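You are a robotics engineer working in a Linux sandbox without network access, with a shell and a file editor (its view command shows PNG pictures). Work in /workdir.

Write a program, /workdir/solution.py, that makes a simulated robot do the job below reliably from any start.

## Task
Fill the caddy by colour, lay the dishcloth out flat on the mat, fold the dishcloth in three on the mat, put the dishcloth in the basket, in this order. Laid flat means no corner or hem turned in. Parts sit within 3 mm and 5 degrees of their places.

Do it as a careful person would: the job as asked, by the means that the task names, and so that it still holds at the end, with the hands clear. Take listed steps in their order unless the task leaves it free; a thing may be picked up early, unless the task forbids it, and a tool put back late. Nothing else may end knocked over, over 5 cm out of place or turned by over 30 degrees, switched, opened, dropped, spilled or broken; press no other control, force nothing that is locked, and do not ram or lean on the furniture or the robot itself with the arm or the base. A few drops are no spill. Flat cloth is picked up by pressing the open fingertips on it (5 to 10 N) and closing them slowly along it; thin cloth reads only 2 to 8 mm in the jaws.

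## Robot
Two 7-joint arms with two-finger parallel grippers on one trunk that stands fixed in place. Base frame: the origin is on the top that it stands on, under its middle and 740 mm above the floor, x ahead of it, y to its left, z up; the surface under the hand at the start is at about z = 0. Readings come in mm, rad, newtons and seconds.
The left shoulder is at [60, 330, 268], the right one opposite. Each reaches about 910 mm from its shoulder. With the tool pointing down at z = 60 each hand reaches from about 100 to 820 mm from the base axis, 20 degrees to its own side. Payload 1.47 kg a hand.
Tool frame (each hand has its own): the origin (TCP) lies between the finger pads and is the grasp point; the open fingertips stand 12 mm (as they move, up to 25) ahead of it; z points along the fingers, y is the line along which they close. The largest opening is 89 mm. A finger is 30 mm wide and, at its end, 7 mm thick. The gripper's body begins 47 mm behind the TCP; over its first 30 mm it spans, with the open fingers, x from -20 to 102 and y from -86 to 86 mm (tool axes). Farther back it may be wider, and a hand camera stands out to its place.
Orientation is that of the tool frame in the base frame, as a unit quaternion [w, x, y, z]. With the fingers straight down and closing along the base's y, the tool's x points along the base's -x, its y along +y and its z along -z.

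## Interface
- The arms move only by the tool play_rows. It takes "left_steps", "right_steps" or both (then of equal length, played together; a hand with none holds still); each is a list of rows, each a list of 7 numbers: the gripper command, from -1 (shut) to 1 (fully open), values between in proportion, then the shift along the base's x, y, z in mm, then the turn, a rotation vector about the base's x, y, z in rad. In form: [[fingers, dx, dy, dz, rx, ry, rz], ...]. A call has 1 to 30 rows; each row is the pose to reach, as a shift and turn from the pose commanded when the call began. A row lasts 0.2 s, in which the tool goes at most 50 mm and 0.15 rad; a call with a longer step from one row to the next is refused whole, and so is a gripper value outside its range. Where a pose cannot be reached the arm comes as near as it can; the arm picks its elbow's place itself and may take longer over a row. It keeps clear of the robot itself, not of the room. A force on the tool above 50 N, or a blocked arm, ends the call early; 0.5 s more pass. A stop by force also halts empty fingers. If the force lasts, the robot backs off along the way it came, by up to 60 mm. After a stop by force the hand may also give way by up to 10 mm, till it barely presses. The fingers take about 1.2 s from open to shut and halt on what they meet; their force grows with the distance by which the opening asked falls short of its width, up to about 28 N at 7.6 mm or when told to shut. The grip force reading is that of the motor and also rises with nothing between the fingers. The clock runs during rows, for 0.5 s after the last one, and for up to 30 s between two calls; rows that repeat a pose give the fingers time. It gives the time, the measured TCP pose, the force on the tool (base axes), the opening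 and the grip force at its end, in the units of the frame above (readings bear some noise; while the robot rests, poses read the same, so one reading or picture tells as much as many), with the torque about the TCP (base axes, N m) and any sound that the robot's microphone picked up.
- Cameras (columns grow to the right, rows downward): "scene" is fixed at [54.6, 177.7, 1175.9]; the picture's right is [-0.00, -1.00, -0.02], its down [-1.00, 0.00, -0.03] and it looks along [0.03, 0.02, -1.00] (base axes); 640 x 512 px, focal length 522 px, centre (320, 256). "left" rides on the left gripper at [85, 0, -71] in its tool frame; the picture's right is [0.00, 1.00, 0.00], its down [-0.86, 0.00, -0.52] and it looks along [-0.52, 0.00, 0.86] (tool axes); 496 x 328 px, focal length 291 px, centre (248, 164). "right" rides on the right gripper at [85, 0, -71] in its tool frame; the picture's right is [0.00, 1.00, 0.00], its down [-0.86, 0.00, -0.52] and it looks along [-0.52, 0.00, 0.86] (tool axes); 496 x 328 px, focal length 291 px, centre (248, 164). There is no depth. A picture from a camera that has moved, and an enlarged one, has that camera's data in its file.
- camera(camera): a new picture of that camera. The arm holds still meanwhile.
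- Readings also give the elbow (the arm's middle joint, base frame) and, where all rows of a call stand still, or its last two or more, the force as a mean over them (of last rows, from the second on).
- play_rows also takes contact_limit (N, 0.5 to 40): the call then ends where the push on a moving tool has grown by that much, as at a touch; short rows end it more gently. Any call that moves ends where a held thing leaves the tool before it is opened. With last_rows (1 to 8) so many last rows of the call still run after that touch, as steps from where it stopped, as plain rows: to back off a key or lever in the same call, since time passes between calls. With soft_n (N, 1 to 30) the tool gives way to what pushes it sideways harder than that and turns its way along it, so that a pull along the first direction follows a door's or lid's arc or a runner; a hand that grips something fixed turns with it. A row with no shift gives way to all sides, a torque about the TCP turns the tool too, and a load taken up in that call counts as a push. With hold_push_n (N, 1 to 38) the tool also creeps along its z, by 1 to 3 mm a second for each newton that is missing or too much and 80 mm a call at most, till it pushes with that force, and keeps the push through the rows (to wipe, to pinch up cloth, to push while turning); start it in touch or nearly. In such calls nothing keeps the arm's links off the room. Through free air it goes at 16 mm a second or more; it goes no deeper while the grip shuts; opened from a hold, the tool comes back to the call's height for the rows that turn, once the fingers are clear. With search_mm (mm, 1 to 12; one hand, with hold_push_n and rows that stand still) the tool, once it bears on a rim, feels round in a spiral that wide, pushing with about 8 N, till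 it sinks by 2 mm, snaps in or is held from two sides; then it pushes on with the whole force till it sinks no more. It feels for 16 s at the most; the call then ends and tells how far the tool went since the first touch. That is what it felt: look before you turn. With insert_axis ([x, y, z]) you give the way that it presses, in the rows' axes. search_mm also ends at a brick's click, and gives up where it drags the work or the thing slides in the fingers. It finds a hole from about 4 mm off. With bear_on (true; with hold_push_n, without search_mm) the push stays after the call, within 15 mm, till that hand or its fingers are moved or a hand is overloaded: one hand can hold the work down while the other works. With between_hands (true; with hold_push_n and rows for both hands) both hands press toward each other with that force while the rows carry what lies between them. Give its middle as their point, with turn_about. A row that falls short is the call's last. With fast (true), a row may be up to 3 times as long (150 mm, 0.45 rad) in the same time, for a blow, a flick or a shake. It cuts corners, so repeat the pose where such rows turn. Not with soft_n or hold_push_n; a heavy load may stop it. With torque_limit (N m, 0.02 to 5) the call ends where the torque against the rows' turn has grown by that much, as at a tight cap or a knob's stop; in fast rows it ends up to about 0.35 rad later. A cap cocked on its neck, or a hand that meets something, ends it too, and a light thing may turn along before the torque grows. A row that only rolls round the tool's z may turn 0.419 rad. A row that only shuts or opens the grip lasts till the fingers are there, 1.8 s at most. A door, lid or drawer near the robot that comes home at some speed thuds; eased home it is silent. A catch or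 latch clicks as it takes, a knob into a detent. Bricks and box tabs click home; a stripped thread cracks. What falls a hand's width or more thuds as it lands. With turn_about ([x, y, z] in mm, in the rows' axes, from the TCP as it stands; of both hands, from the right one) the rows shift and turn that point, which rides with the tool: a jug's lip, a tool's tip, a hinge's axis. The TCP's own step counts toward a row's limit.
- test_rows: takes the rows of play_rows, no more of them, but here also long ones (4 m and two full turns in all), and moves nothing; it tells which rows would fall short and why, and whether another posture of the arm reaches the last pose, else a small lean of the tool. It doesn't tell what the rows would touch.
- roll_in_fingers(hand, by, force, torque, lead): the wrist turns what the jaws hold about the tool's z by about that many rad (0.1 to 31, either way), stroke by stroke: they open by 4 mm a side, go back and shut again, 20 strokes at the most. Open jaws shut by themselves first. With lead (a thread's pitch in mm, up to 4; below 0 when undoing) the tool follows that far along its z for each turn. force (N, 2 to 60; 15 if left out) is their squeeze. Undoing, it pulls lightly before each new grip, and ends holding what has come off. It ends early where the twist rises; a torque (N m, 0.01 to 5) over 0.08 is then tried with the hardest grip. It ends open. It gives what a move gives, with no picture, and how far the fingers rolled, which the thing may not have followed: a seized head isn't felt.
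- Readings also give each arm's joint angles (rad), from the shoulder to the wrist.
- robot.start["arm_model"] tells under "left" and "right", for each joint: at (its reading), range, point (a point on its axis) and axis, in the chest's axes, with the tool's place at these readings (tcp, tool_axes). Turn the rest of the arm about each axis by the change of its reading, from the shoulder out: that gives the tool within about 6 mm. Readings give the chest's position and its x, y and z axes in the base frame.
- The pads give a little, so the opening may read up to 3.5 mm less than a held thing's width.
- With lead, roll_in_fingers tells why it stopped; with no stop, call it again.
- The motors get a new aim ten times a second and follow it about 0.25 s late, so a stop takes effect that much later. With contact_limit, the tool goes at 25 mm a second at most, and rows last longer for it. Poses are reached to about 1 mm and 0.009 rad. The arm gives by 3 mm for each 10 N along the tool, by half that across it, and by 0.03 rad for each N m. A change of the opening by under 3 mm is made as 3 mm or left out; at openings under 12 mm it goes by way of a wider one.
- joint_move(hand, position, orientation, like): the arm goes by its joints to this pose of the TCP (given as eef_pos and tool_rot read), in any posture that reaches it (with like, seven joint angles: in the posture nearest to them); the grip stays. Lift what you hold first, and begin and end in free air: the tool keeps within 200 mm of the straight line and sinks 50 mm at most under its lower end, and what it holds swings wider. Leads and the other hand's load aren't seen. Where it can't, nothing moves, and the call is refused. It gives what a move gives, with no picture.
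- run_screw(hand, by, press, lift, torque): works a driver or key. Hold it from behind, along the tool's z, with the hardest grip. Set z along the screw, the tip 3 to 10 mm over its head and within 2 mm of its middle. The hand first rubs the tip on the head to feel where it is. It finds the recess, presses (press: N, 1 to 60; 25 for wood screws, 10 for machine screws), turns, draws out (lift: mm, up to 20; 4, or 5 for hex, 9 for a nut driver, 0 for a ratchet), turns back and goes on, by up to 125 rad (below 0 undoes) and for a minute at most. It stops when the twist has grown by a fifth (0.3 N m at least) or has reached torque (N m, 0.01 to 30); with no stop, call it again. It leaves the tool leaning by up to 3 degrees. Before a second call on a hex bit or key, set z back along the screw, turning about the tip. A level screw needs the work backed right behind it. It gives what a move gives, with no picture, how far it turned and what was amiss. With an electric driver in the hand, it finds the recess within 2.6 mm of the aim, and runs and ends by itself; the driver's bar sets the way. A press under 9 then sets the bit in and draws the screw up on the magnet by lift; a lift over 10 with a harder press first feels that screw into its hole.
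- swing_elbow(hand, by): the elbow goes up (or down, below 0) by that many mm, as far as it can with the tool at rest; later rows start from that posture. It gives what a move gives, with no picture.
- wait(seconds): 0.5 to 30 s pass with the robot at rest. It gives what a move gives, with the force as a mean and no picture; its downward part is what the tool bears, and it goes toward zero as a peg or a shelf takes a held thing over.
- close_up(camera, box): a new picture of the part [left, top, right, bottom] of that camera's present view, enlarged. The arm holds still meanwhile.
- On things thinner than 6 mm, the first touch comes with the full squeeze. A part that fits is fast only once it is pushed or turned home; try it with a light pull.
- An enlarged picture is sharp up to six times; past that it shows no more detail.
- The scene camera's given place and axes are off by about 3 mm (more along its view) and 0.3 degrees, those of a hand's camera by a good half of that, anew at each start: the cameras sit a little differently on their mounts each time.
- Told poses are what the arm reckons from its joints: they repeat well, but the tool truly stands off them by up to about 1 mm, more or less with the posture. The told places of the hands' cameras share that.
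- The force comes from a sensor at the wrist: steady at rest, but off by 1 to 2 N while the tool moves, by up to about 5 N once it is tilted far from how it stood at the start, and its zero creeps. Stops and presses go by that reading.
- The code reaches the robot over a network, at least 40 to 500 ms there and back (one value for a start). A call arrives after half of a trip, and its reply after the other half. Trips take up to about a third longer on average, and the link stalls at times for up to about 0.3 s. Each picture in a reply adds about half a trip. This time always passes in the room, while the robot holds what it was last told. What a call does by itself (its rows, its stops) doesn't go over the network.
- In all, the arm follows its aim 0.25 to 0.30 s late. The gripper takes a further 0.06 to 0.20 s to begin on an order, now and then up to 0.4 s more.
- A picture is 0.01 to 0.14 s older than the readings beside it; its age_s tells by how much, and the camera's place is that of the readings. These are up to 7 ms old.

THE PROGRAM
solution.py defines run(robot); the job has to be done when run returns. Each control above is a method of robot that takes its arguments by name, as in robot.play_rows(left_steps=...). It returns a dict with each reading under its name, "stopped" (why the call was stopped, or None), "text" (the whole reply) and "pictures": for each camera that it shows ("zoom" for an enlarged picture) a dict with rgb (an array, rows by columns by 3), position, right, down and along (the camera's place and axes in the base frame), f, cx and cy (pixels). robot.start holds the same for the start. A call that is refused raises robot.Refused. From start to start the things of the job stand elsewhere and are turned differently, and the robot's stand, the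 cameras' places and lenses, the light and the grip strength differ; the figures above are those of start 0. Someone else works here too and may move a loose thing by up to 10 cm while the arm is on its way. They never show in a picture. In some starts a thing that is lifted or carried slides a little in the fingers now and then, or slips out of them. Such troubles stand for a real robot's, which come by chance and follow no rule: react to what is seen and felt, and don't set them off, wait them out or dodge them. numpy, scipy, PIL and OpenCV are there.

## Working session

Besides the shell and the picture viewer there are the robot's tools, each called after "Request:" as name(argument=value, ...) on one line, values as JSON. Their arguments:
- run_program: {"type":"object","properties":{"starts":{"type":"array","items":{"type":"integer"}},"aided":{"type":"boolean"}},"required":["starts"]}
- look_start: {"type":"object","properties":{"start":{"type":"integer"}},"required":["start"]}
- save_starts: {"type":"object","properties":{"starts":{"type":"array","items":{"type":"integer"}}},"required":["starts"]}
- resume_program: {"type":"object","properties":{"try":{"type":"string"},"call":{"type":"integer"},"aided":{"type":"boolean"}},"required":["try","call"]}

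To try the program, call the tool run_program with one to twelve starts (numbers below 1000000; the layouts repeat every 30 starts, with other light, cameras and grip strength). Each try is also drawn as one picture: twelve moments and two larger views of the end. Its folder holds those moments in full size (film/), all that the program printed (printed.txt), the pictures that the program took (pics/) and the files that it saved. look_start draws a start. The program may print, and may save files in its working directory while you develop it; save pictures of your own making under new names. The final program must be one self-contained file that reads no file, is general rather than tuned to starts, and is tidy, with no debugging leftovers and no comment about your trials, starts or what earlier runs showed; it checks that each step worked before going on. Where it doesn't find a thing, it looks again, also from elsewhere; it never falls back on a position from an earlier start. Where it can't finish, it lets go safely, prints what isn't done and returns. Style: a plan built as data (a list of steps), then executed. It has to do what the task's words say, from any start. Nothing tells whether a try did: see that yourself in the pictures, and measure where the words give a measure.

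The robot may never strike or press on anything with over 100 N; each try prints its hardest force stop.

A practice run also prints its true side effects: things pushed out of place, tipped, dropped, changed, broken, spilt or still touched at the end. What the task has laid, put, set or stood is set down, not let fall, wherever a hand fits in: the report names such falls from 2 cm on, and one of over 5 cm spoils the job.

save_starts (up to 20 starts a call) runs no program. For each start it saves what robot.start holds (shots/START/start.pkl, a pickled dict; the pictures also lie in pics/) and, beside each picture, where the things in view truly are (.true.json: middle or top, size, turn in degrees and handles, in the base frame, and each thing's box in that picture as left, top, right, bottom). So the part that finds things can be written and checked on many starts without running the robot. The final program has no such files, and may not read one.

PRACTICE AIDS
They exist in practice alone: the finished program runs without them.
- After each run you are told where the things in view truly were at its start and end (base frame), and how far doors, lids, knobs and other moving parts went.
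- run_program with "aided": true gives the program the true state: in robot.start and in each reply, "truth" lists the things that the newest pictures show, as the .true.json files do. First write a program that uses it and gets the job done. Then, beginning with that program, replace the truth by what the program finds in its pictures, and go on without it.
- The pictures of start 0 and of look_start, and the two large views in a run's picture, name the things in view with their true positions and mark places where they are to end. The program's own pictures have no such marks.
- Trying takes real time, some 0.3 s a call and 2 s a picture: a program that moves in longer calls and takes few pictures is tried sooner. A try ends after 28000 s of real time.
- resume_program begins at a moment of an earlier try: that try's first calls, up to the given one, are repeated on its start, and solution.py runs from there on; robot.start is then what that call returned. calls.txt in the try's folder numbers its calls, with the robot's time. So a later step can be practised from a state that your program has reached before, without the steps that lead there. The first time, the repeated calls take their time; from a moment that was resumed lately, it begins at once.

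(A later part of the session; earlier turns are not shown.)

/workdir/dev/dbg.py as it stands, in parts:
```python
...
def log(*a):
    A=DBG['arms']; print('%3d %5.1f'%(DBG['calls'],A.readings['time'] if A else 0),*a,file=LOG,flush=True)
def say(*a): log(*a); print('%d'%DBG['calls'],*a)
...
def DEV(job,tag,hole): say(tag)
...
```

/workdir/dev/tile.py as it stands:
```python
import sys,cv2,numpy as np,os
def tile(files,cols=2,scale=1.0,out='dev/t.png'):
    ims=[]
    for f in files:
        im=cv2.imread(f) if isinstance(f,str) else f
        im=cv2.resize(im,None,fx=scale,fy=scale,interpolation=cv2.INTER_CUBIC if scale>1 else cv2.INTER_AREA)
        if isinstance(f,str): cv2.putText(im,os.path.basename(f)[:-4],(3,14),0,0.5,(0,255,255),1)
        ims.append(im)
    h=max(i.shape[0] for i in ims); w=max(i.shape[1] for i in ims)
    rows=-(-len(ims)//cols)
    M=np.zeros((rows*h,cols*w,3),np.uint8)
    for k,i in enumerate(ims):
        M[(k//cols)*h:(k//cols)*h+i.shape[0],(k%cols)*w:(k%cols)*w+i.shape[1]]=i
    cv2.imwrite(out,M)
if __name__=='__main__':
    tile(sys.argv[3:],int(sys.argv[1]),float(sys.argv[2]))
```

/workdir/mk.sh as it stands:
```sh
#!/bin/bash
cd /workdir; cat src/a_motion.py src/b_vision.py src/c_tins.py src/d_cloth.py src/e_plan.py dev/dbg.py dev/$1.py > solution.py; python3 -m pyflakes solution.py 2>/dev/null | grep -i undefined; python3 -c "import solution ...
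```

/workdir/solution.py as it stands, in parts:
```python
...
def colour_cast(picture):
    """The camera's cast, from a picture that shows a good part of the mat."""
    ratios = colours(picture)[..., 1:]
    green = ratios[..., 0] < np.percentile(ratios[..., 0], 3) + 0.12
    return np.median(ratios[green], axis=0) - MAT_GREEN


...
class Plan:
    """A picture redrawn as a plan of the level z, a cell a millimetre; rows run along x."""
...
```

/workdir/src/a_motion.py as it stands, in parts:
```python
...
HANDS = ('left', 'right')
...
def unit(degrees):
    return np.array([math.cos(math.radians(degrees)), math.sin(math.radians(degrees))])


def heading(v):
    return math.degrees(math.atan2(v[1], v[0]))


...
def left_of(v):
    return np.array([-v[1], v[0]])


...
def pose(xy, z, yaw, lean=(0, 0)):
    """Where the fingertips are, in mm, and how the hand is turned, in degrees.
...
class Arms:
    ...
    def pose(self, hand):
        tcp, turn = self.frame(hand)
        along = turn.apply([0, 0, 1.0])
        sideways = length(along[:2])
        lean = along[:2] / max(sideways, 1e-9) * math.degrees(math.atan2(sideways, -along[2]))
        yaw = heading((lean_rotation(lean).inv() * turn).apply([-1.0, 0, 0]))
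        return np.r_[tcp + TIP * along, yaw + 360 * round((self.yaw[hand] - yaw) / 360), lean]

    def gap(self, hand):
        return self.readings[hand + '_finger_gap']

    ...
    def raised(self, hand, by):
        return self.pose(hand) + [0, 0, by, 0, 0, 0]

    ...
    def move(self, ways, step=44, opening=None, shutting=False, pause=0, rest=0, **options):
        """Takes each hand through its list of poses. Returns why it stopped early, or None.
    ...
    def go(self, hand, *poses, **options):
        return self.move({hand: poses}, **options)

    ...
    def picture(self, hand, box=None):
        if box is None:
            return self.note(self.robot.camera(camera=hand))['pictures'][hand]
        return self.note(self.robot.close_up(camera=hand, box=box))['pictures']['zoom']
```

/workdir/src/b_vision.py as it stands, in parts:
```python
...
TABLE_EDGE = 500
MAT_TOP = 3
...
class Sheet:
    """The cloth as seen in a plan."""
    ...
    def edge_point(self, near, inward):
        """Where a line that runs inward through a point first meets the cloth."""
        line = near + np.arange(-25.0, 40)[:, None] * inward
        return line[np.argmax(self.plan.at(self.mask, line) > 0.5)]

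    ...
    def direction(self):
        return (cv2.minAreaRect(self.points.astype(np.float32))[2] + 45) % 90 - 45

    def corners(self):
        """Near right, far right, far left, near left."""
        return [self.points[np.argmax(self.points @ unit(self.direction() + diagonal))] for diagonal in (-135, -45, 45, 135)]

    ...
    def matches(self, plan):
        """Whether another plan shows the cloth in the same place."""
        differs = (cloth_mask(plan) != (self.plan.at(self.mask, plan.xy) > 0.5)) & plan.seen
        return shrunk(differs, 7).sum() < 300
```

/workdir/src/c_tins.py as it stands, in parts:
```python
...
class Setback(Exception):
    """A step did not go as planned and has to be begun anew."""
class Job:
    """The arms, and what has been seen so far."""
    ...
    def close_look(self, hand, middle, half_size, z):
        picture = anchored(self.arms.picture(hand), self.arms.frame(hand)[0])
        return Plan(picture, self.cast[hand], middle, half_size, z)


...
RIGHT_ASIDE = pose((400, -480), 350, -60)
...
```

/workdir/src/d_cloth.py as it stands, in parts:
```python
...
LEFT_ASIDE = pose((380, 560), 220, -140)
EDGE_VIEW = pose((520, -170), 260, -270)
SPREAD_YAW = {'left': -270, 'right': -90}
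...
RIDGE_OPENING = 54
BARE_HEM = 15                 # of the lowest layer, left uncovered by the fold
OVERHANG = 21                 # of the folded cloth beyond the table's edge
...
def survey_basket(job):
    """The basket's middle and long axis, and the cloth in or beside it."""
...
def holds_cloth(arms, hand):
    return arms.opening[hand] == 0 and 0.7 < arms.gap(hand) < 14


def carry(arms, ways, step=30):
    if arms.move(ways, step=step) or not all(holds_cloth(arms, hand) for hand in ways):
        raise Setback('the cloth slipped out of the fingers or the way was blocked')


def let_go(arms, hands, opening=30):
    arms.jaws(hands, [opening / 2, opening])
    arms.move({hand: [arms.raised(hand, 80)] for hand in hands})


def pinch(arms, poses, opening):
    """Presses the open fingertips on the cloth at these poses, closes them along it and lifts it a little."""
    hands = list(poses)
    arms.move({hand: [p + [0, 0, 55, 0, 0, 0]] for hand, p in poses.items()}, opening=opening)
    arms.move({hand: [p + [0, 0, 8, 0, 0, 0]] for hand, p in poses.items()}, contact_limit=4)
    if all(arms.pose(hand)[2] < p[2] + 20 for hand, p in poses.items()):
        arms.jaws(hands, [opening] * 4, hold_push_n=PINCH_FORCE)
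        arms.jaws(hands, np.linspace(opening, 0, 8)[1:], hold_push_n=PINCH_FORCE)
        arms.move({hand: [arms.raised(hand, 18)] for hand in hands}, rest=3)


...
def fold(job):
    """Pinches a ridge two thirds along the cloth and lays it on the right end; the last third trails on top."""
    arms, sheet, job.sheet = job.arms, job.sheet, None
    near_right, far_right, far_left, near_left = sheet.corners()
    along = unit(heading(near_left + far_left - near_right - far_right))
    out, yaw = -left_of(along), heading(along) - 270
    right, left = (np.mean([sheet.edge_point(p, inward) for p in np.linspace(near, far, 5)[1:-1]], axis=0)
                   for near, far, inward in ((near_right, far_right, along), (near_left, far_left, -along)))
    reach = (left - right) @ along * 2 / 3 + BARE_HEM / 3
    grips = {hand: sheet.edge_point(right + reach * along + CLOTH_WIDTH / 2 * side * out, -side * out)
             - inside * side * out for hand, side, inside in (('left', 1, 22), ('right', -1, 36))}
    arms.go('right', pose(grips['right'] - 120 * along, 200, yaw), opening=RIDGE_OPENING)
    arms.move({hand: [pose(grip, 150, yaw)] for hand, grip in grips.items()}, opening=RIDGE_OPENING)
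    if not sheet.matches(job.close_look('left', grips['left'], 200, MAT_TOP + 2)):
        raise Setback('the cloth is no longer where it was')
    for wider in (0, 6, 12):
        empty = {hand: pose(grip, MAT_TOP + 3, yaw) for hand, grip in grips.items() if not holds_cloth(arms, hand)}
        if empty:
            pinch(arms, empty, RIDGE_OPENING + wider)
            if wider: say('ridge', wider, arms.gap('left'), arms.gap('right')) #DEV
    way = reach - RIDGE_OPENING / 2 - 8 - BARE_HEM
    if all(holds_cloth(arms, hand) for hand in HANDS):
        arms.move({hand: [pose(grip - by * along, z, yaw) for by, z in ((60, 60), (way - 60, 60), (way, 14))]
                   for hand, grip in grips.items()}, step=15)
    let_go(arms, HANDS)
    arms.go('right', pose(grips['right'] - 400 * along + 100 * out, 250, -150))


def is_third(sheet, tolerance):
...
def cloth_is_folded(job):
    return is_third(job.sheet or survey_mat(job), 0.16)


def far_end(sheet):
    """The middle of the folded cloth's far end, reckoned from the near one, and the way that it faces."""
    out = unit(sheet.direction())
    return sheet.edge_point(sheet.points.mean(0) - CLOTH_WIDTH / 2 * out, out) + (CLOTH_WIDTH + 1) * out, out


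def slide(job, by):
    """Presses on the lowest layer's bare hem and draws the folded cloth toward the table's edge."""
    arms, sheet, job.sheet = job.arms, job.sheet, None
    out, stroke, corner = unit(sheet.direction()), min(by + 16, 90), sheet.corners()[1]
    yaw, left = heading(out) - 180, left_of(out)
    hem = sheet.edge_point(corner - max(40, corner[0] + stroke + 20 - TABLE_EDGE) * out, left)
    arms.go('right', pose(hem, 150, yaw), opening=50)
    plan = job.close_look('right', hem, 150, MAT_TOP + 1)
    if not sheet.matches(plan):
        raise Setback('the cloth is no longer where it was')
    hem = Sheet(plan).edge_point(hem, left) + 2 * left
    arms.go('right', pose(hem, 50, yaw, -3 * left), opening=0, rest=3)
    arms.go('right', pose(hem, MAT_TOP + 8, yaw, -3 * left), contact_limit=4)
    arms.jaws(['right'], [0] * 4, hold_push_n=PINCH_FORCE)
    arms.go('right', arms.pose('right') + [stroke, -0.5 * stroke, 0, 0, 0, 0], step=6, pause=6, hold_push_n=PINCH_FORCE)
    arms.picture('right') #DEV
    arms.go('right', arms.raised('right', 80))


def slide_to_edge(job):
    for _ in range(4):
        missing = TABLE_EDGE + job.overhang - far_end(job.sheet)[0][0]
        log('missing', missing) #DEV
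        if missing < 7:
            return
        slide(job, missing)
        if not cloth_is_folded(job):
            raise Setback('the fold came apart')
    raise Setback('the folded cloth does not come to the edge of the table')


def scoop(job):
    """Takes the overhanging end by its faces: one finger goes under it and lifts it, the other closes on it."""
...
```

```bash
cd /workdir && R=runs/043_start2 && python3 dev/tile.py 4 0.75 $R/*slide_r.png $R/*survey_mat_r.png $R/*scoop_r.png && grep -n "right" $R/log.txt | sed -n 1,14p | cut -c1-170; grep "right" runs/042_start2/log.txt | sed -n 1,9p | cut -c1-170; ls $R | grep png | tr '\n' ' '
```

```text
4:  4 172.9 move right [319.8 157.2 413.5 -90.   -0.1  30.6] F [-0.2  0.5 -0.1] gap 88.4 q 0.80 -0.12 0.15 1.75 0.36 1.08 -0.73
7:  6 177.3 move right [ 412.8    2.6  149.7 -176.7   -0.1   -0. ] F [-0.5  0.6 -0.1] gap 49.6 q 0.65 0.11 0.11 2.07 -0.01 0.96 0.71
9:  8 179.9 move right [ 411.4    5.6   50.4 -176.7    0.3   -3.2] F [-0.4  0.3 -0.3] gap 0.0 q 0.68 0.30 0.11 2.13 -0.11 0.75 0.80
10:  9 182.3 move right [ 411.4    5.3   10.9 -176.7    0.2   -2.7] F [-0.1  0.4 -0.1] gap 0.0 q 0.67 0.38 0.10 2.15 -0.12 0.65 0.81
11: 10 183.9 jaws right [ 411.8    5.6    4.6 -176.6    0.3   -2.7] F [-3.3 -0.6  7.5] gap 0.0 {'hold_push_n': 7}
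12: 11 190.0 move right [ 478.2  -27.2    2.3 -176.6   -0.3   -2.6] F [-6.7  2.7  7.9] gap 0.0 q 0.56 0.48 0.07 2.02 -0.11 0.68 0.66
14: 13 191.6 move right [ 480.   -30.1   79.  -176.7    0.2   -2.7] F [-0.4  0.5 -0.6] gap 0.0 q 0.56 0.33 0.09 1.99 -0.09 0.85 0.64
16: 15 196.1 move right [319.9 156.8 413.2 -90.1   0.2  31. ] F [-0.1  0.6 -0.7] gap 88.8 q 0.63 -0.13 0.30 1.76 0.40 1.08 -0.75
20: 17 202.9 move right [ 520.8 -170.   261.1 -270.     0.2   -0.1] F [-0.3  0.4 -0.3] gap 88.8 q 0.19 0.03 0.14 1.84 -0.01 1.27 1.91
35: 29 236.1 move right [319.6 157.3 413.1 -90.    0.1  31.3] F [-0.3  0.5 -0.5] gap 88.8 q 0.60 -0.13 0.33 1.77 0.40 1.07 -0.75
39: 31 240.1 move right [ 410.9    0.4  150.2 -174.3   -0.3   -0. ] F [-0.5  0.5 -0.2] gap 50.0 q 0.47 0.11 0.29 2.08 -0.03 0.97 0.68
41: 33 242.8 move right [ 409.2    5.7   50.1 -173.8    0.3   -2.7] F [-0.3  0.7 -0.3] gap 0.0 q 0.52 0.30 0.27 2.14 -0.18 0.75 0.80
42: 34 245.1 move right [ 410.1    4.5   11.2 -173.8    0.5   -3.3] F [-0.1  0.7 -0.1] gap 0.0 q 0.54 0.39 0.25 2.15 -0.23 0.66 0.84
43: 35 246.7 jaws right [ 410.1    4.9    5.2 -173.7    0.5   -3.2] F [-4.  -0.9  8.6] gap 0.0 {'hold_push_n': 7}
  2 162.7 move right [320.  157.1 413.5 -90.   -0.1  30.6] F [-0.2  0.6 -0.3] gap 88.4 q 0.80 -0.12 0.14 1.75 0.36 1.08 -0.73
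  4 166.9 move right [ 396.6    0.   149.3 -177.1    0.    -0.2] F [-0.2  0.2 -0.3] gap 49.6 q 0.64 0.07 0.14 2.12 -0.02 0.95 0.74
  6 169.5 move right [ 394.5    3.3   50.3 -176.6    0.4   -2.9] F [-0.3  0.4 -0.4] gap 0.0 q 0.66 0.26 0.14 2.19 -0.11 0.73 0.82
  7 171.8 move right [ 395.5    3.1   11.2 -177.    -0.    -2.9] F [-0.1  0.3 -0.2] gap 0.0 q 0.67 0.35 0.13 2.19 -0.13 0.64 0.84
  8 173.4 jaws right [ 396.7    3.2    3.8 -177.1    0.2   -2.7] F [-0.3 -0.2  4.3] gap 0.0 {'hold_push_n': 7}
 10 181.3 move right [ 481.8  -42.6    3.9 -177.     0.2   -2.5] F [-6.1  2.8  8.6] gap 0.0 q 0.53 0.46 0.09 2.05 -0.12 0.66 0.65
 12 182.9 move right [ 483.3  -46.9   80.  -177.4    0.5   -2.7] F [-0.8  0.5 -0.2] gap 0.0 q 0.52 0.30 0.10 2.03 -0.10 0.84 0.63
 14 187.6 move right [319.9 157.  414.1 -90.2   0.4  31. ] F [-0.4  0.4 -0.5] gap 88.4 q 0.61 -0.13 0.32 1.76 0.39 1.08 -0.74
 16 192.2 move right [ 400.3 -480.4  349.5  -59.7   -0.3    0. ] F [-0.3  0.4 -0.4] gap 88.4 q 0.34 -0.43 -0.58 1.96 -0.23 1.55 -2.29
002_survey_basket_l.png 005_survey_mat_r.png 007_slide_r.png 012_slide_r.png 016_survey_mat_r.png 019_scoop_l.png 022_scoop_l.png 024_scoop_l.png 030_survey_mat_r.png 032_slide_r.png 037_slide_r.png 041_survey_mat_r.png 044_scoop_l.png 047_scoop_l.png 049_scoop_l.png 055_survey_mat_r.png 057_slide_r.png 062_slide_r.png 066_survey_mat_r.png 069_scoop_l.png 072_scoop_l.png 074_scoop_l.png 076_scoop_r.png 083_survey_mat_r.png 085_slide_r.png 090_slide_r.png 094_survey_mat_r.png 097_scoop_l.png 100_scoop_l.png 102_scoop_l.png 104_scoop_r.png 111_survey_mat_r.png film.png 
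```

View /workdir/dev/t.png

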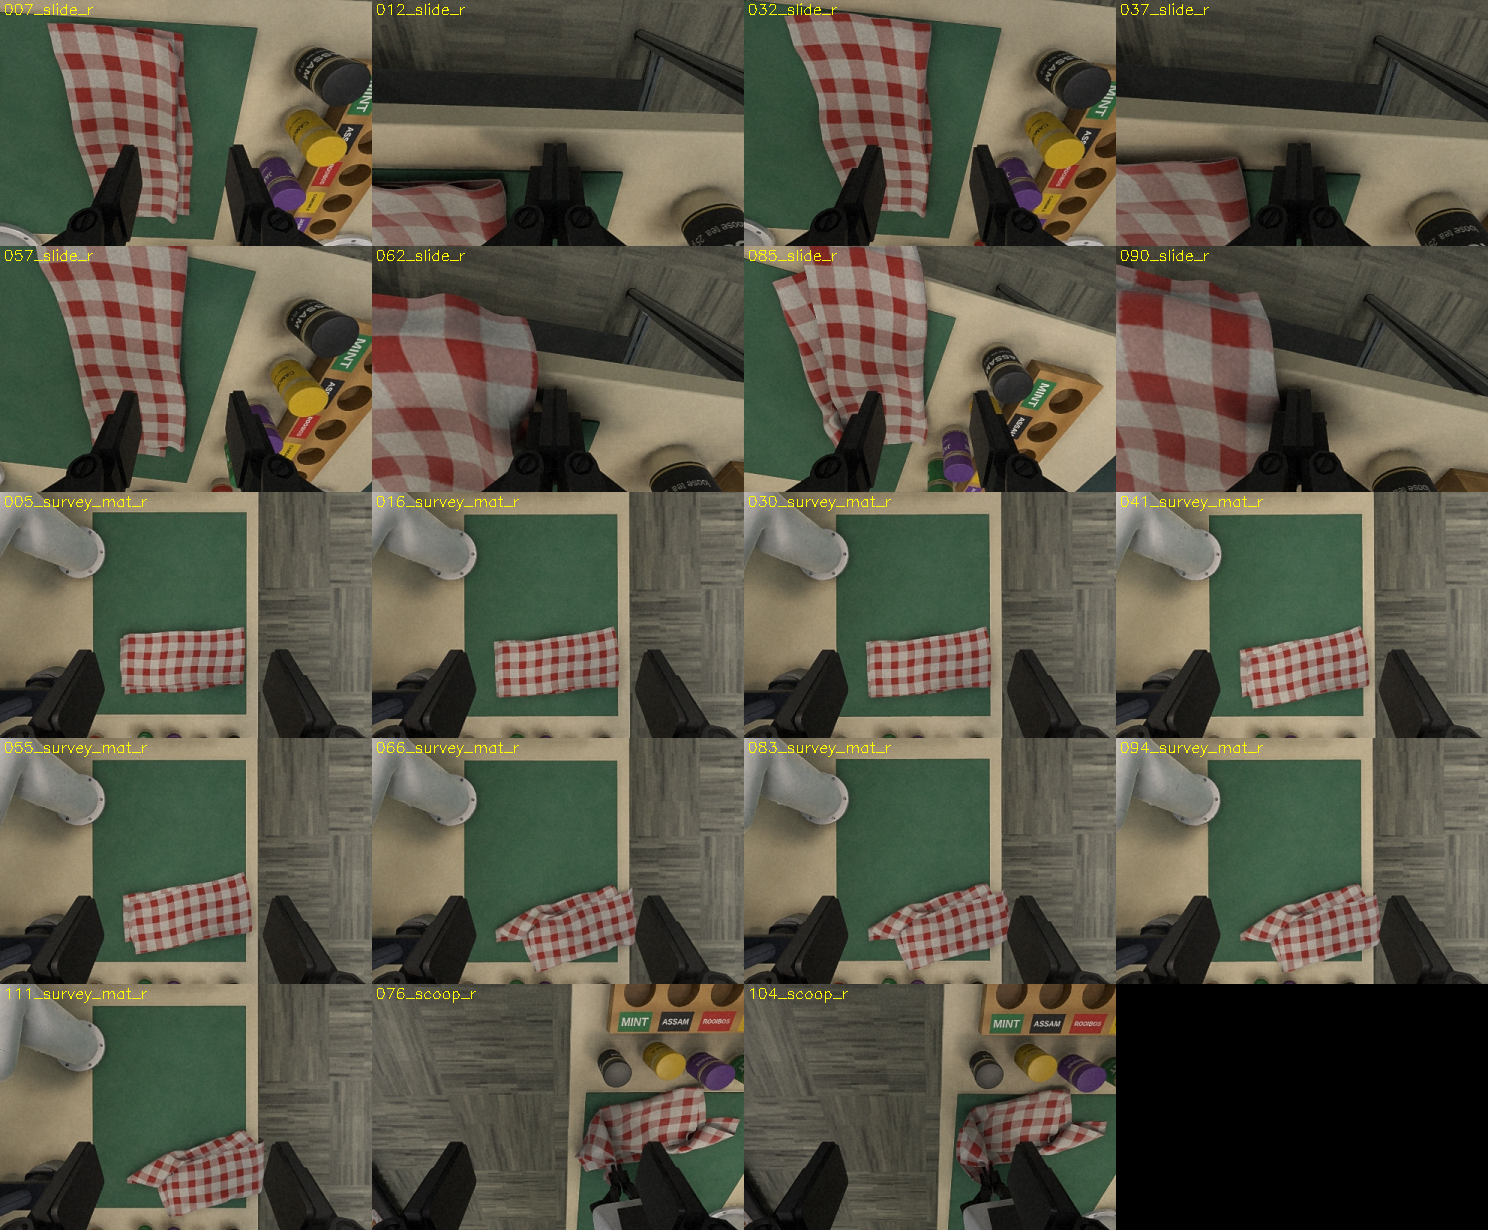

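```bash
cd /workdir && cp src/d_cloth.py dev/d_cloth_043.py && python3 - <<'E'
s=open('src/d_cloth.py').read()
a=s.index("def slide(job, by):"); b=s.index("def slide_to_edge(job):")
new='''def slide(job, by):
    """Pinches the fold that joins the two lower layers and draws the cloth so far toward the table's edge."""
    arms, sheet, job.sheet = job.arms, job.sheet, None
    out, corner = unit(sheet.direction()), sheet.corners()[2]
    yaw, left = heading(out) - 180, left_of(out)
    back = max(35, corner[0] + by + 20 - TABLE_EDGE, corner[0] + 18 - job.mat[1][0])
    side = sheet.edge_point(corner - back * out, -left)
    arms.go('left', pose(side - 18 * left, 150, yaw), opening=50)
    plan = job.close_look('left', side, 150, MAT_TOP + 6)
    if not sheet.matches(plan):
        raise Setback('the cloth is no longer where it was')
    grip = Sheet(plan).edge_point(side, -left) - 18 * left
    pinch(arms, {'left': pose(grip, MAT_TOP + 3, yaw, -3 * left)}, 50, 6)
    arms.picture('left'); say('side', arms.gap('left'), arms.pose('left')) #DEV
    way = unit(heading(grip - sheet.points.mean(0)))
    carry(arms, {'left': [arms.pose('left') + np.r_[by / way[0] * way, 0, 0, 0, 0]]}, 6)
    arms.picture('left') #DEV
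    let_go(arms, ['left'], 20)


'''
s=s[:a]+new+s[b:]
s=s.replace('def pinch(arms, poses, opening):','def pinch(arms, poses, opening, lift=18):').replace("[arms.raised(hand, 18)] for hand in hands}, rest=3)","[arms.raised(hand, lift)] for hand in hands}, rest=3)")
s=s.replace("EDGE_VIEW = pose((520, -170), 260, -270)","EDGE_VIEW = pose((520, -110), 260, -270, (0, 10))")
open('src/d_cloth.py','w').write(s)
E
cat > dev/x7.py <<'E'
@guarded
def run(robot):
    job=Job(robot); job.mat=np.array([[93,-66],[466,426.]]); DBG['laid']=True; job.test=True
    survey_basket(job); cloth_is_folded(job)
    for o in (15,26,38):
        job.overhang=o
        m=TABLE_EDGE+o-far_end(job.sheet)[0][0]
        if m>3:
            job.arms.go('right',RIGHT_ASIDE); slide(job,m+3); say('folded',cloth_is_folded(job))
        if far_end(job.sheet)[0][0]<505: break
        job.arms.go('right',EDGE_VIEW)
        try: scoop(job)
        except Setback as e: say(e)
        job.arms.go('left',pose((450,350),250,-90)); say('folded',cloth_is_folded(job))
E
./mk.sh x7
```

```text
(no output)
```

Request:
resume_program(try="040_start2", call=65, aided=true)

```text
start 2: the program ran to its end; ended at 209 s after 21 calls; force stops 0; side effects: none; picture: runs/044_start2/film.png
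truly, at the start (base frame, mm): mint tin middle [222.0, -125.0, 36.0], turned 125.0 degrees; assam tin middle [437.0, -134.0, 36.0], turned 47.0 degrees; rooibos tin middle [99.0, -135.0, 36.0], turned 158.0 degrees; camomile tin middle [365.0, -145.0, 36.0], turned 90.0 degrees; jasmine tin middle [291.0, -129.0, 36.0], turned 105.0 degrees; dishcloth middle [264.0, 593.0, 23.0], its own corners [[139.0, 510.0, 9.0], [384.0, 547.0, 13.0], [388.0, 680.0, 9.0], [137.0, 658.0, 9.0]], 32% lying open; cloth basket top [237.0, 595.0, 8.0], turned 92.0 degrees; basket middle [237.0, 595.0, 21.0], turned 92.0 degrees; tea caddy middle [295.0, -225.0, 14.0], turned 90.0 degrees
truly, at the end (base frame, mm): mint tin middle [222.0, -125.0, 36.0], turned 125.0 degrees; assam tin middle [437.0, -134.0, 36.0], turned 47.0 degrees; rooibos tin middle [99.0, -135.0, 36.0], turned 158.0 degrees; camomile tin middle [365.0, -145.0, 36.0], turned 90.0 degrees; jasmine tin middle [291.0, -129.0, 36.0], turned 105.0 degrees; dishcloth middle [335.0, 87.0, 9.0], its own corners [[521.0, 178.0, -5.0], [460.0, 7.0, 4.0], [176.0, -17.0, 16.0], [238.0, 189.0, 11.0]], 48% lying open; mat top [280.0, 180.0, 3.0], turned 90.0 degrees; cloth basket top [237.0, 595.0, 8.0], turned 92.0 degrees; basket middle [237.0, 595.0, 21.0], turned 92.0 degrees
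5 ([299, 304, 306, 139, 146, 152, 772], 0.35) [[462, 146, 4], [460, 7, 4], [171, -18, 9], [176, 128, 36]] [139 290 149 288] open 0.38 top 36.0
14 side 2.7 [ 420.8  121.9    8.2 -176.8    0.2   -2.9]
21 ([267, 296, 330, 119, 182, 203, 1062], 0.44) [[521, 178, -5], [460, 7, 4], [176, -17, 16], [238, 189, 11]] [182 285 215 284] open 0.48 top 37.0
21 folded False
```

```bash
cd /workdir && R=runs/044_start2 && python3 dev/tile.py 2 1.5 $R/*slide_l.png $R/021*.png && grep -n "left" $R/log.txt | sed -n 3,14p | cut -c1-170
```

```text
8:  7 180.8 move left [ 420.3  124.   150.2 -176.4    0.2   -0.5] F [0.  0.  0.1] gap 50.0 q 1.02 -0.14 -0.49 2.33 -0.07 0.92 0.64
10:  9 182.8 move left [ 421.7  123.7   60.3 -176.6    0.2   -2.7] F [ 0.1 -0.1  0. ] gap 50.0 q 1.00 0.05 -0.49 2.45 0.12 0.62 0.47
11: 10 185.6 move left [ 420.7  123.    14.4 -176.6    0.2   -2.7] F [-0.1 -0.2  0. ] gap 50.0 q 1.04 0.20 -0.51 2.47 0.29 0.49 0.34
12: 11 187.2 jaws left [ 420.9  121.7    2.8 -176.6    0.2   -2.7] F [-0.1 -0.2  0.5] gap 50.0 {'hold_push_n': 7}
13: 12 191.7 jaws left [ 422.   120.4    5.3 -176.9    0.5   -3.2] F [-0.3 -2.6  5.8] gap 2.7 {'hold_push_n': 7}
14: 13 193.4 move left [ 420.8  121.9    8.2 -176.8    0.2   -2.9] F [-0.1 -0.1 -0.3] gap 2.7 q 1.02 0.22 -0.49 2.47 0.31 0.47 0.32
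17: 15 198.2 move left [ 481.2  153.2    8.6 -176.8    0.2   -2.9] F [ 0.3 -0.3 -0.2] gap 2.7 q 0.87 0.33 -0.47 2.31 0.38 0.55 0.15
19: 17 200.2 jaws left [ 480.9  153.2    8.4 -176.8    0.2   -2.9] F [ 0.1 -0.1 -0.1] gap 19.5 
20: 18 201.4 move left [ 481.   153.4   88.3 -176.7    0.4   -3. ] F [0.5 0.  0. ] gap 19.5 q 0.93 0.12 -0.56 2.28 0.16 0.74 0.31
21: 19 205.0 move left [ 379.9  559.7  219.7 -140.1   -0.2   -0.2] F [-0.1 -0.1  0. ] gap 19.5 q 0.42 -0.45 -0.91 2.25 -0.38 1.21 0.40
```

View /workdir/dev/t.png

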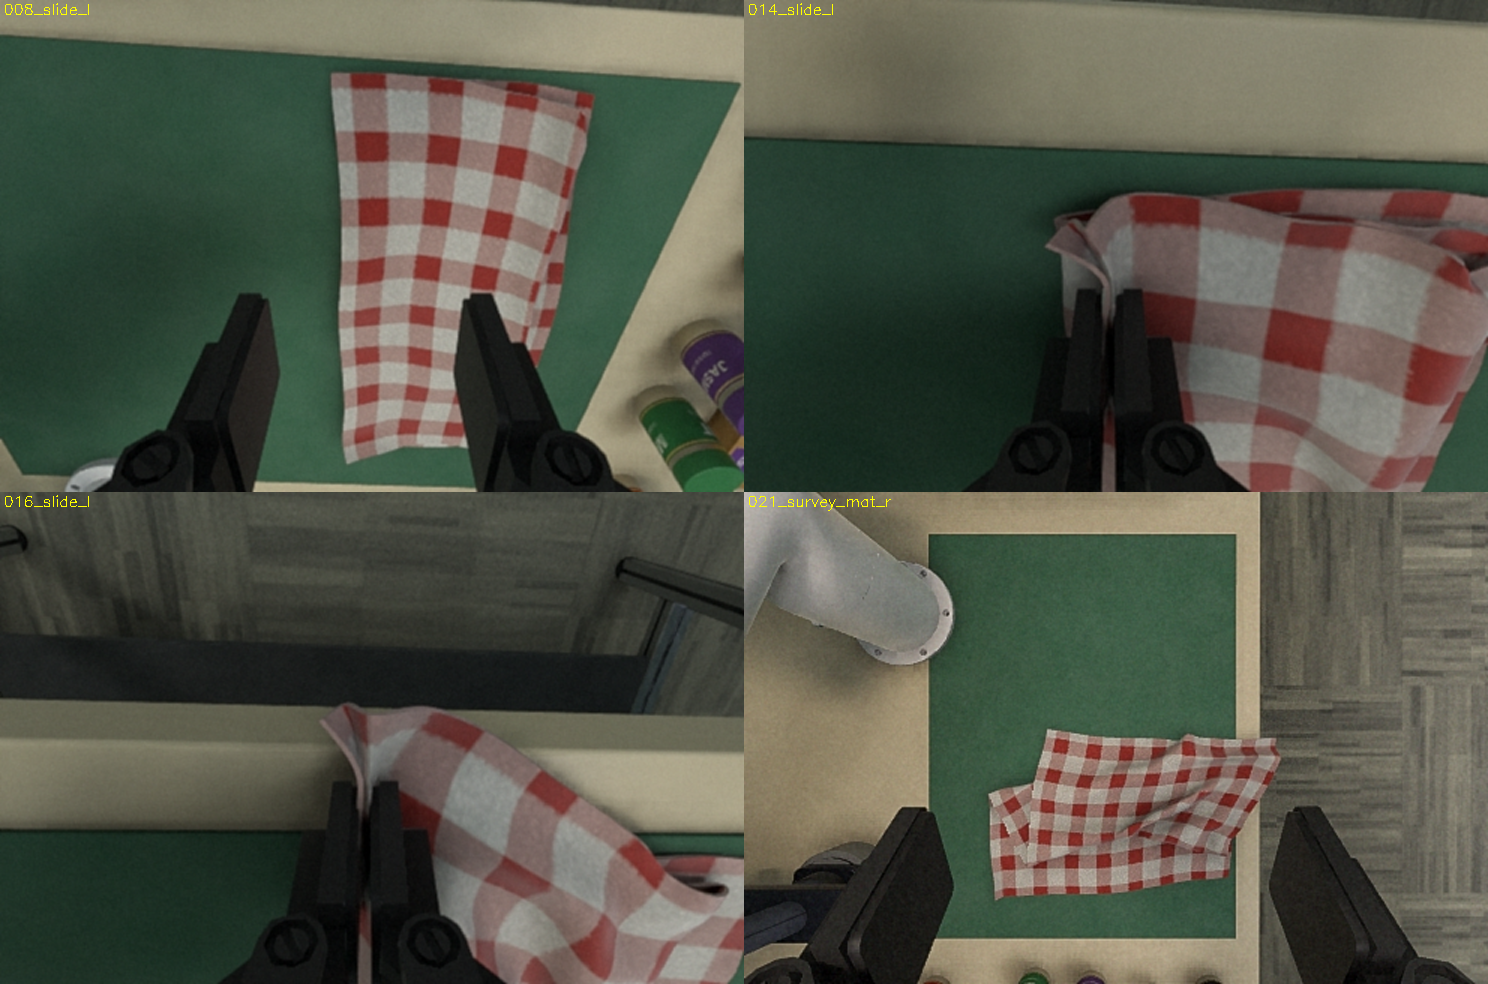

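```bash
cd /workdir && cp dev/d_cloth_043.py src/d_cloth.py && python3 - <<'E'
s=open('src/d_cloth.py').read()
s=s.replace("EDGE_VIEW = pose((520, -170), 260, -270)","EDGE_VIEW = pose((520, -110), 260, -270, (0, 10))")
s=s.replace("""    hem = Sheet(plan).edge_point(hem, left) + 2 * left
    arms.go('right', pose(hem, 50, yaw, -3 * left), opening=0, rest=3)
    arms.go('right', pose(hem, MAT_TOP + 8, yaw, -3 * left), contact_limit=4)
""","""    hem = Sheet(plan).edge_point(hem, left)
    arms.go('right', pose(hem - 8 * left, 50, yaw, -3 * left), opening=0, rest=3)
    arms.go('right', pose(hem - 8 * left, MAT_TOP + 7, yaw, -3 * left), pose(hem - left, MAT_TOP + 5, yaw, -3 * left), contact_limit=4)
""")
s=s.replace("""    if all(holds_cloth(arms, hand) for hand in HANDS):
        arms.move({hand: [pose(grip - by * along, z, yaw) for by, z in ((60, 60), (way - 60, 60), (way, 14))]
                   for hand, grip in grips.items()}, step=15)
""","""    if all(holds_cloth(arms, hand) for hand in HANDS):
        arms.move({hand: [pose(grip - by * along, 60, yaw) for by in (60, way - 60)] for hand, grip in grips.items()}, step=15)
        hems = {hand: grip - (reach - RIDGE_OPENING / 2) * along for hand, grip in grips.items()}
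        hems = {hand: Sheet(job.close_look(hand, hem, 60, MAT_TOP + 1)).edge_point(hem - 8 * along, along) for hand, hem in hems.items()}
        log('hems', [(hems[h] - grips[h]) @ along + reach - RIDGE_OPENING / 2 for h in HANDS]) #DEV
        arms.move({hand: [pose(hem + (BARE_HEM + RIDGE_FLOP) * along, 14, yaw)] for hand, hem in hems.items()}, step=15)
""").replace("way = reach - RIDGE_OPENING / 2 - 8 - BARE_HEM","way = reach - RIDGE_OPENING / 2 - RIDGE_FLOP - BARE_HEM")
s=s.replace("BARE_HEM = 15  ","RIDGE_FLOP = 12               # how far a ridge that is let go falls over\nBARE_HEM = 18  ")
open('src/d_cloth.py','w').write(s)
E
cat > dev/x7.py <<'E'
@guarded
def run(robot):
    job=Job(robot); job.mat=np.array([[93,-66],[466,426.]]); DBG['laid']=True; job.test=True
    survey_basket(job); cloth_is_folded(job)
    for o in (15,26,38):
        job.overhang=o
        m=TABLE_EDGE+o-far_end(job.sheet)[0][0]
        if m>3:
            slide(job,m-3); say('folded',cloth_is_folded(job))
        if far_end(job.sheet)[0][0]<505: break
        job.arms.go('right',EDGE_VIEW)
        try: scoop(job)
        except Setback as e: say(e)
        job.arms.go('left',pose((450,350),250,-90)); say('folded',cloth_is_folded(job))
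E
./mk.sh x7
```

```text
(no output)
```

Request:
resume_program(try="040_start2", call=65, aided=true)

```text
start 2: the program ran to its end; ended at 197 s after 16 calls; force stops 0; side effects: none; picture: runs/045_start2/film.png
truly, at the start (base frame, mm): mint tin middle [222.0, -125.0, 36.0], turned 125.0 degrees; assam tin middle [437.0, -134.0, 36.0], turned 47.0 degrees; rooibos tin middle [99.0, -135.0, 36.0], turned 158.0 degrees; camomile tin middle [365.0, -145.0, 36.0], turned 90.0 degrees; jasmine tin middle [291.0, -129.0, 36.0], turned 105.0 degrees; dishcloth middle [264.0, 593.0, 23.0], its own corners [[139.0, 510.0, 9.0], [384.0, 547.0, 13.0], [388.0, 680.0, 9.0], [137.0, 658.0, 9.0]], 32% lying open; cloth basket top [237.0, 595.0, 8.0], turned 92.0 degrees; basket middle [237.0, 595.0, 21.0], turned 92.0 degrees; tea caddy middle [295.0, -225.0, 14.0], turned 90.0 degrees
truly, at the end (base frame, mm): mint tin middle [222.0, -125.0, 36.0], turned 125.0 degrees; assam tin middle [437.0, -134.0, 36.0], turned 47.0 degrees; rooibos tin middle [99.0, -135.0, 36.0], turned 158.0 degrees; camomile tin middle [365.0, -145.0, 36.0], turned 90.0 degrees; jasmine tin middle [291.0, -129.0, 36.0], turned 105.0 degrees; dishcloth middle [359.0, 42.0, 7.0], its own corners [[505.0, 125.0, 0.0], [510.0, -14.0, -2.0], [221.0, -43.0, 8.0], [221.0, 102.0, 36.0]], 37% lying open; mat top [280.0, 180.0, 3.0], turned 90.0 degrees; cloth basket top [237.0, 595.0, 8.0], turned 92.0 degrees; basket middle [237.0, 595.0, 21.0], turned 92.0 degrees
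5 ([299, 304, 306, 139, 147, 152, 768], 0.35) [[462, 146, 4], [460, 7, 4], [171, -18, 9], [176, 128, 36]] [139 290 149 288] open 0.38 top 36.0
16 ([287, 292, 292, 140, 146, 151, 764], 0.34) [[505, 125, 0], [510, -14, -2], [221, -43, 8], [221, 102, 36]] [139 291 148 287] open 0.37 top 36.0
16 folded True
```

```bash
cd /workdir && head -12 runs/040_start2/printed.txt | cut -c1-200; python3 - <<'E'
import pickle,sys,numpy as np,cv2
sys.argv=['x']
import solution as S
for f in ('runs/040_start2/005_survey_mat_r.pkl','runs/040_start2/020_survey_mat_r.pkl','runs/045_start2/016_survey_mat_r.pkl','runs/041_start2/014_survey_mat_r.pkl','runs/042_start2/015_survey_mat_r.pkl'):
    p,t=pickle.load(open(f,'rb'))
    sh=S.Sheet(S.Plan(p,S.colour_cast(p),(300,180),(280,380),5))
    c=[x for x in t if x['name']=='dishcloth'][0]
    print(np.array(sh.corners()).astype(int).tolist(), np.array(c['own_corners']).astype(int).tolist(), S.far_end(sh)[0], c.get('size'))
E
rm -f log.txt
```

```text
5 ([287, 296, 300, 407, 413, 418, 622], 0.97) [[446, 402, 4], [454, -19, 4], [177, -35, 19], [158, 376, 15]] [421 278 411 289] open 1.0 top 19.0
5 flat True
20 ([300, 305, 306, 138, 147, 152, 769], 0.35) [[462, 146, 4], [460, 7, 4], [171, -18, 9], [176, 128, 36]] [139 290 149 288] open 0.38 top 36.0
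20 folded True
32 ([275, 284, 287, 141, 145, 150, 720], 0.33) [[507, 131, 0], [517, -9, -10], [238, -61, 9], [227, 82, 36]] [141 284 146 287] open 0.37 top 36.0
32 third True (array([511.1,  57.9]), array([1. , 0.2]))
44 ([274, 283, 287, 142, 146, 151, 684], 0.33) [[507, 131, 0], [518, -8, -11], [240, -62, 9], [228, 81, 36]] [140 284 146 286] open 0.37 top 36.0
44 third True (array([512.6,  57.1]), array([1. , 0.2]))
56 ([274, 283, 286, 141, 145, 151, 709], 0.33) [[507, 132, 0], [519, -7, -13], [240, -62, 9], [228, 81, 36]] [140 285 146 286] open 0.37 top 36.0
56 third True (array([512.7,  58.2]), array([1. , 0.2]))
68 ([272, 283, 287, 141, 145, 151, 716], 0.33) [[507, 132, 0], [519, -6, -13], [240, -62, 9], [228, 81, 36]] [139 285 146 286] open 0.37 top 36.0
68 third True (array([512.5,  58.5]), array([1. , 0.2]))
[[170, -33], [453, -17], [442, 400], [154, 376]] [[446, 402, 4], [454, -19, 4], [177, -35, 19], [158, 376, 15]] [452.8 182.9] None
[[170, -19], [459, 9], [459, 147], [159, 119]] [[462, 146, 4], [460, 7, 4], [171, -18, 9], [176, 128, 36]] [457.5  72.4] None
[[220, -44], [495, -15], [494, 125], [203, 92]] [[505, 125, 0], [510, -14, -2], [221, -43, 8], [221, 102, 36]] [503.3  50.3] None
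[[243, -64], [495, -32], [494, 111], [223, 68]] [[518, 115, -9], [513, -24, -25], [243, -64, 10], [239, 75, 35]] [522.6  40.7] None
[[246, -60], [495, -38], [494, 104], [231, 74]] [[522, 109, -19], [510, -29, -31], [248, -62, 9], [247, 83, 36]] [529.3  30.8] None
```

```bash
cd /workdir && sed -i 's/(CLOTH_WIDTH + 1) \* out, out/(CLOTH_WIDTH + 5) * out, out/' src/d_cloth.py && sed -i 's/<505: break/<495: break/; s/slide(job,m-3)/slide(job,m+1)/; s/(15,26,38)/(16,28,40)/' dev/x7.py && ./mk.sh x7
```

```text
(no output)
```

Request:
resume_program(try="040_start2", call=65, aided=true)

```text
start 2: the program ran to its end; ended at 382 s after 89 calls; force stops 0; side effects: none; picture: runs/046_start2/film.png
truly, at the start (base frame, mm): mint tin middle [222.0, -125.0, 36.0], turned 125.0 degrees; assam tin middle [437.0, -134.0, 36.0], turned 47.0 degrees; rooibos tin middle [99.0, -135.0, 36.0], turned 158.0 degrees; camomile tin middle [365.0, -145.0, 36.0], turned 90.0 degrees; jasmine tin middle [291.0, -129.0, 36.0], turned 105.0 degrees; dishcloth middle [264.0, 593.0, 23.0], its own corners [[139.0, 510.0, 9.0], [384.0, 547.0, 13.0], [388.0, 680.0, 9.0], [137.0, 658.0, 9.0]], 32% lying open; cloth basket top [237.0, 595.0, 8.0], turned 92.0 degrees; basket middle [237.0, 595.0, 21.0], turned 92.0 degrees; tea caddy middle [295.0, -225.0, 14.0], turned 90.0 degrees
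truly, at the end (base frame, mm): mint tin middle [222.0, -125.0, 36.0], turned 125.0 degrees; assam tin middle [437.0, -134.0, 36.0], turned 47.0 degrees; rooibos tin middle [99.0, -135.0, 36.0], turned 158.0 degrees; camomile tin middle [365.0, -145.0, 36.0], turned 90.0 degrees; jasmine tin middle [291.0, -129.0, 36.0], turned 105.0 degrees; dishcloth middle [406.0, 25.0, 5.0], its own corners [[517.0, 111.0, -32.0], [473.0, -10.0, 3.0], [269.0, -63.0, 11.0], [277.0, 78.0, 35.0]], 33% lying open; mat top [280.0, 180.0, 3.0], turned 90.0 degrees; cloth basket top [237.0, 595.0, 8.0], turned 92.0 degrees; basket middle [237.0, 595.0, 21.0], turned 92.0 degrees
5 ([300, 305, 307, 139, 148, 152, 777], 0.35) [[462, 146, 4], [460, 7, 4], [171, -18, 9], [176, 128, 36]] [139 290 149 288] open 0.38 top 36.0
16 ([277, 282, 283, 140, 146, 151, 752], 0.33) [[515, 119, 0], [516, -20, -8], [230, -48, 8], [231, 97, 36]] [139 288 148 287] open 0.37 top 36.0
16 folded True
24 scooped 4.4 [516.4  42.9] 3
26 lifted [[414, 115, 117], [452, -10, 102], [231, -48, 10], [236, 97, 36]] [132 242 147 196] open 0.27 top 120.0
29 the end of the folded cloth was not caught whole
33 ([274, 279, 280, 140, 145, 148, 693], 0.32) [[520, 119, -8], [516, -19, -12], [231, -48, 10], [238, 97, 36]] [138 287 147 286] open 0.37 top 36.0
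33 folded True
44 ([273, 277, 279, 141, 144, 149, 719], 0.32) [[519, 120, -9], [515, -19, -14], [234, -49, 10], [239, 95, 36]] [139 284 146 285] open 0.37 top 36.0
44 folded True
52 scooped 3.6 [521.7  44.9] 4
54 lifted [[423, 114, 118], [453, -9, 101], [235, -49, 11], [244, 94, 35]] [128 239 145 198] open 0.26 top 124.0
57 the end of the folded cloth was not caught whole
61 ([267, 274, 275, 138, 142, 145, 619], 0.31) [[521, 118, -19], [516, -18, -18], [235, -49, 11], [246, 92, 34]] [136 284 143 281] open 0.36 top 34.0
61 folded True
72 ([240, 250, 252, 136, 141, 146, 591], 0.28) [[512, 108, -45], [503, -26, -43], [262, -64, 10], [268, 77, 34]] [134 250 143 258] open 0.34 top 34.0
72 folded True
80 scooped 8.4 [549.4  37.2] 6
82 lifted [[441, 90, 98], [435, -22, 57], [269, -63, 11], [277, 79, 34]] [119 177 144 176] open 0.22 top 125.0
85 the end of the folded cloth was not caught whole
89 ([235, 242, 243, 137, 141, 145, 614], 0.27) [[517, 111, -32], [473, -10, 3], [269, -63, 11], [277, 78, 35]] [133 211 143 251] open 0.33 top 35.0
89 folded True
```

```bash
cd /workdir && R=runs/046_start2 && python3 dev/tile.py 3 1 $R/022_scoop_l.png $R/024_scoop_l.png $R/026_scoop_r.png $R/050_scoop_l.png $R/052_scoop_l.png $R/054_scoop_r.png $R/078_scoop_l.png $R/080_scoop_l.png $R/082_scoop_r.png; ls $R | grep scoop | grep png | tr '\n' ' '; sed -n '/^ 19/,/^ 29/p' $R/log.txt | cut -c1-170
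```

```text
019_scoop_l.png 022_scoop_l.png 024_scoop_l.png 026_scoop_r.png 047_scoop_l.png 050_scoop_l.png 052_scoop_l.png 054_scoop_r.png 075_scoop_l.png 078_scoop_l.png 080_scoop_l.png 082_scoop_r.png  19 207.3 pic 019_scoop_l [[515, 119, 0], [516, -20, -8], [230, -48, 8], [231, 97, 36]] [139 288 148 287] open 0.37 top 36.0
 19 207.3 edge [500.8  42.1] [516.4  42.9] 3.122130870819092
 20 210.7 move left [489.5  41.7  40.9 -86.8 -41.6  -2.4] F [ 1.2  0.4 -1.1] gap 88.8 q 0.48 0.98 -0.10 1.09 0.38 1.74 1.96
 21 217.2 move left [456.7  39.7  30.9 -87.  -41.6  -2.3] F [ 1.3  0.4 -1.2] gap 88.8 q 0.52 0.87 -0.10 1.32 0.39 1.63 1.94
 22 217.2 pic 022_scoop_l [[517, 113, 5], [519, -18, 5], [230, -48, 8], [231, 97, 36]] [131 291 148 288] open 0.37 top 36.0
 23 221.5 move left [494.4  42.1  10.9 -86.8 -38.5  -1.8] F [ 0.9  0.1 -1.1] gap 4.4 q 0.50 0.99 -0.11 1.15 0.37 1.63 1.94
 24 221.5 pic 024_scoop_l [[520, 117, 18], [521, -15, 6], [231, -48, 10], [236, 97, 36]] [133 292 147 285] open 0.37 top 37.0
 24 221.5 scooped 4.4 [516.4  42.9] 3
 25 224.8 move left [415.4  36.8  89.5 -87.1   0.   -0.2] F [-0.1 -0.1  0. ] gap 4.0 q 0.88 0.13 -0.20 2.24 0.04 0.77 2.28
 26 224.8 pic 026_scoop_r [[414, 115, 117], [452, -10, 102], [231, -48, 10], [236, 97, 36]] [132 242 147 196] open 0.27 top 120.0
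 26 224.8 lifted [[414, 115, 117], [452, -10, 102], [231, -48, 10], [236, 97, 36]] [132 242 147 196] open 0.27 top 120.0
 27 228.2 move left [495.3  41.9  10.7 -87.1 -37.7  -2. ] F [ 1.   0.4 -1.2] gap 4.0 q 0.50 0.97 -0.11 1.18 0.37 1.61 1.93
 28 229.6 jaws left [495.3  41.8  11.2 -87.  -37.8  -2. ] F [ 1.1  0.4 -1.4] gap 20.4 
 29 232.2 move left [530.5  44.2 103.  -86.7 -20.   -1.1] F [ 0.2  0.5 -0.9] gap 19.9 q 0.60 0.65 -0.19 1.41 0.28 1.42 1.97
```

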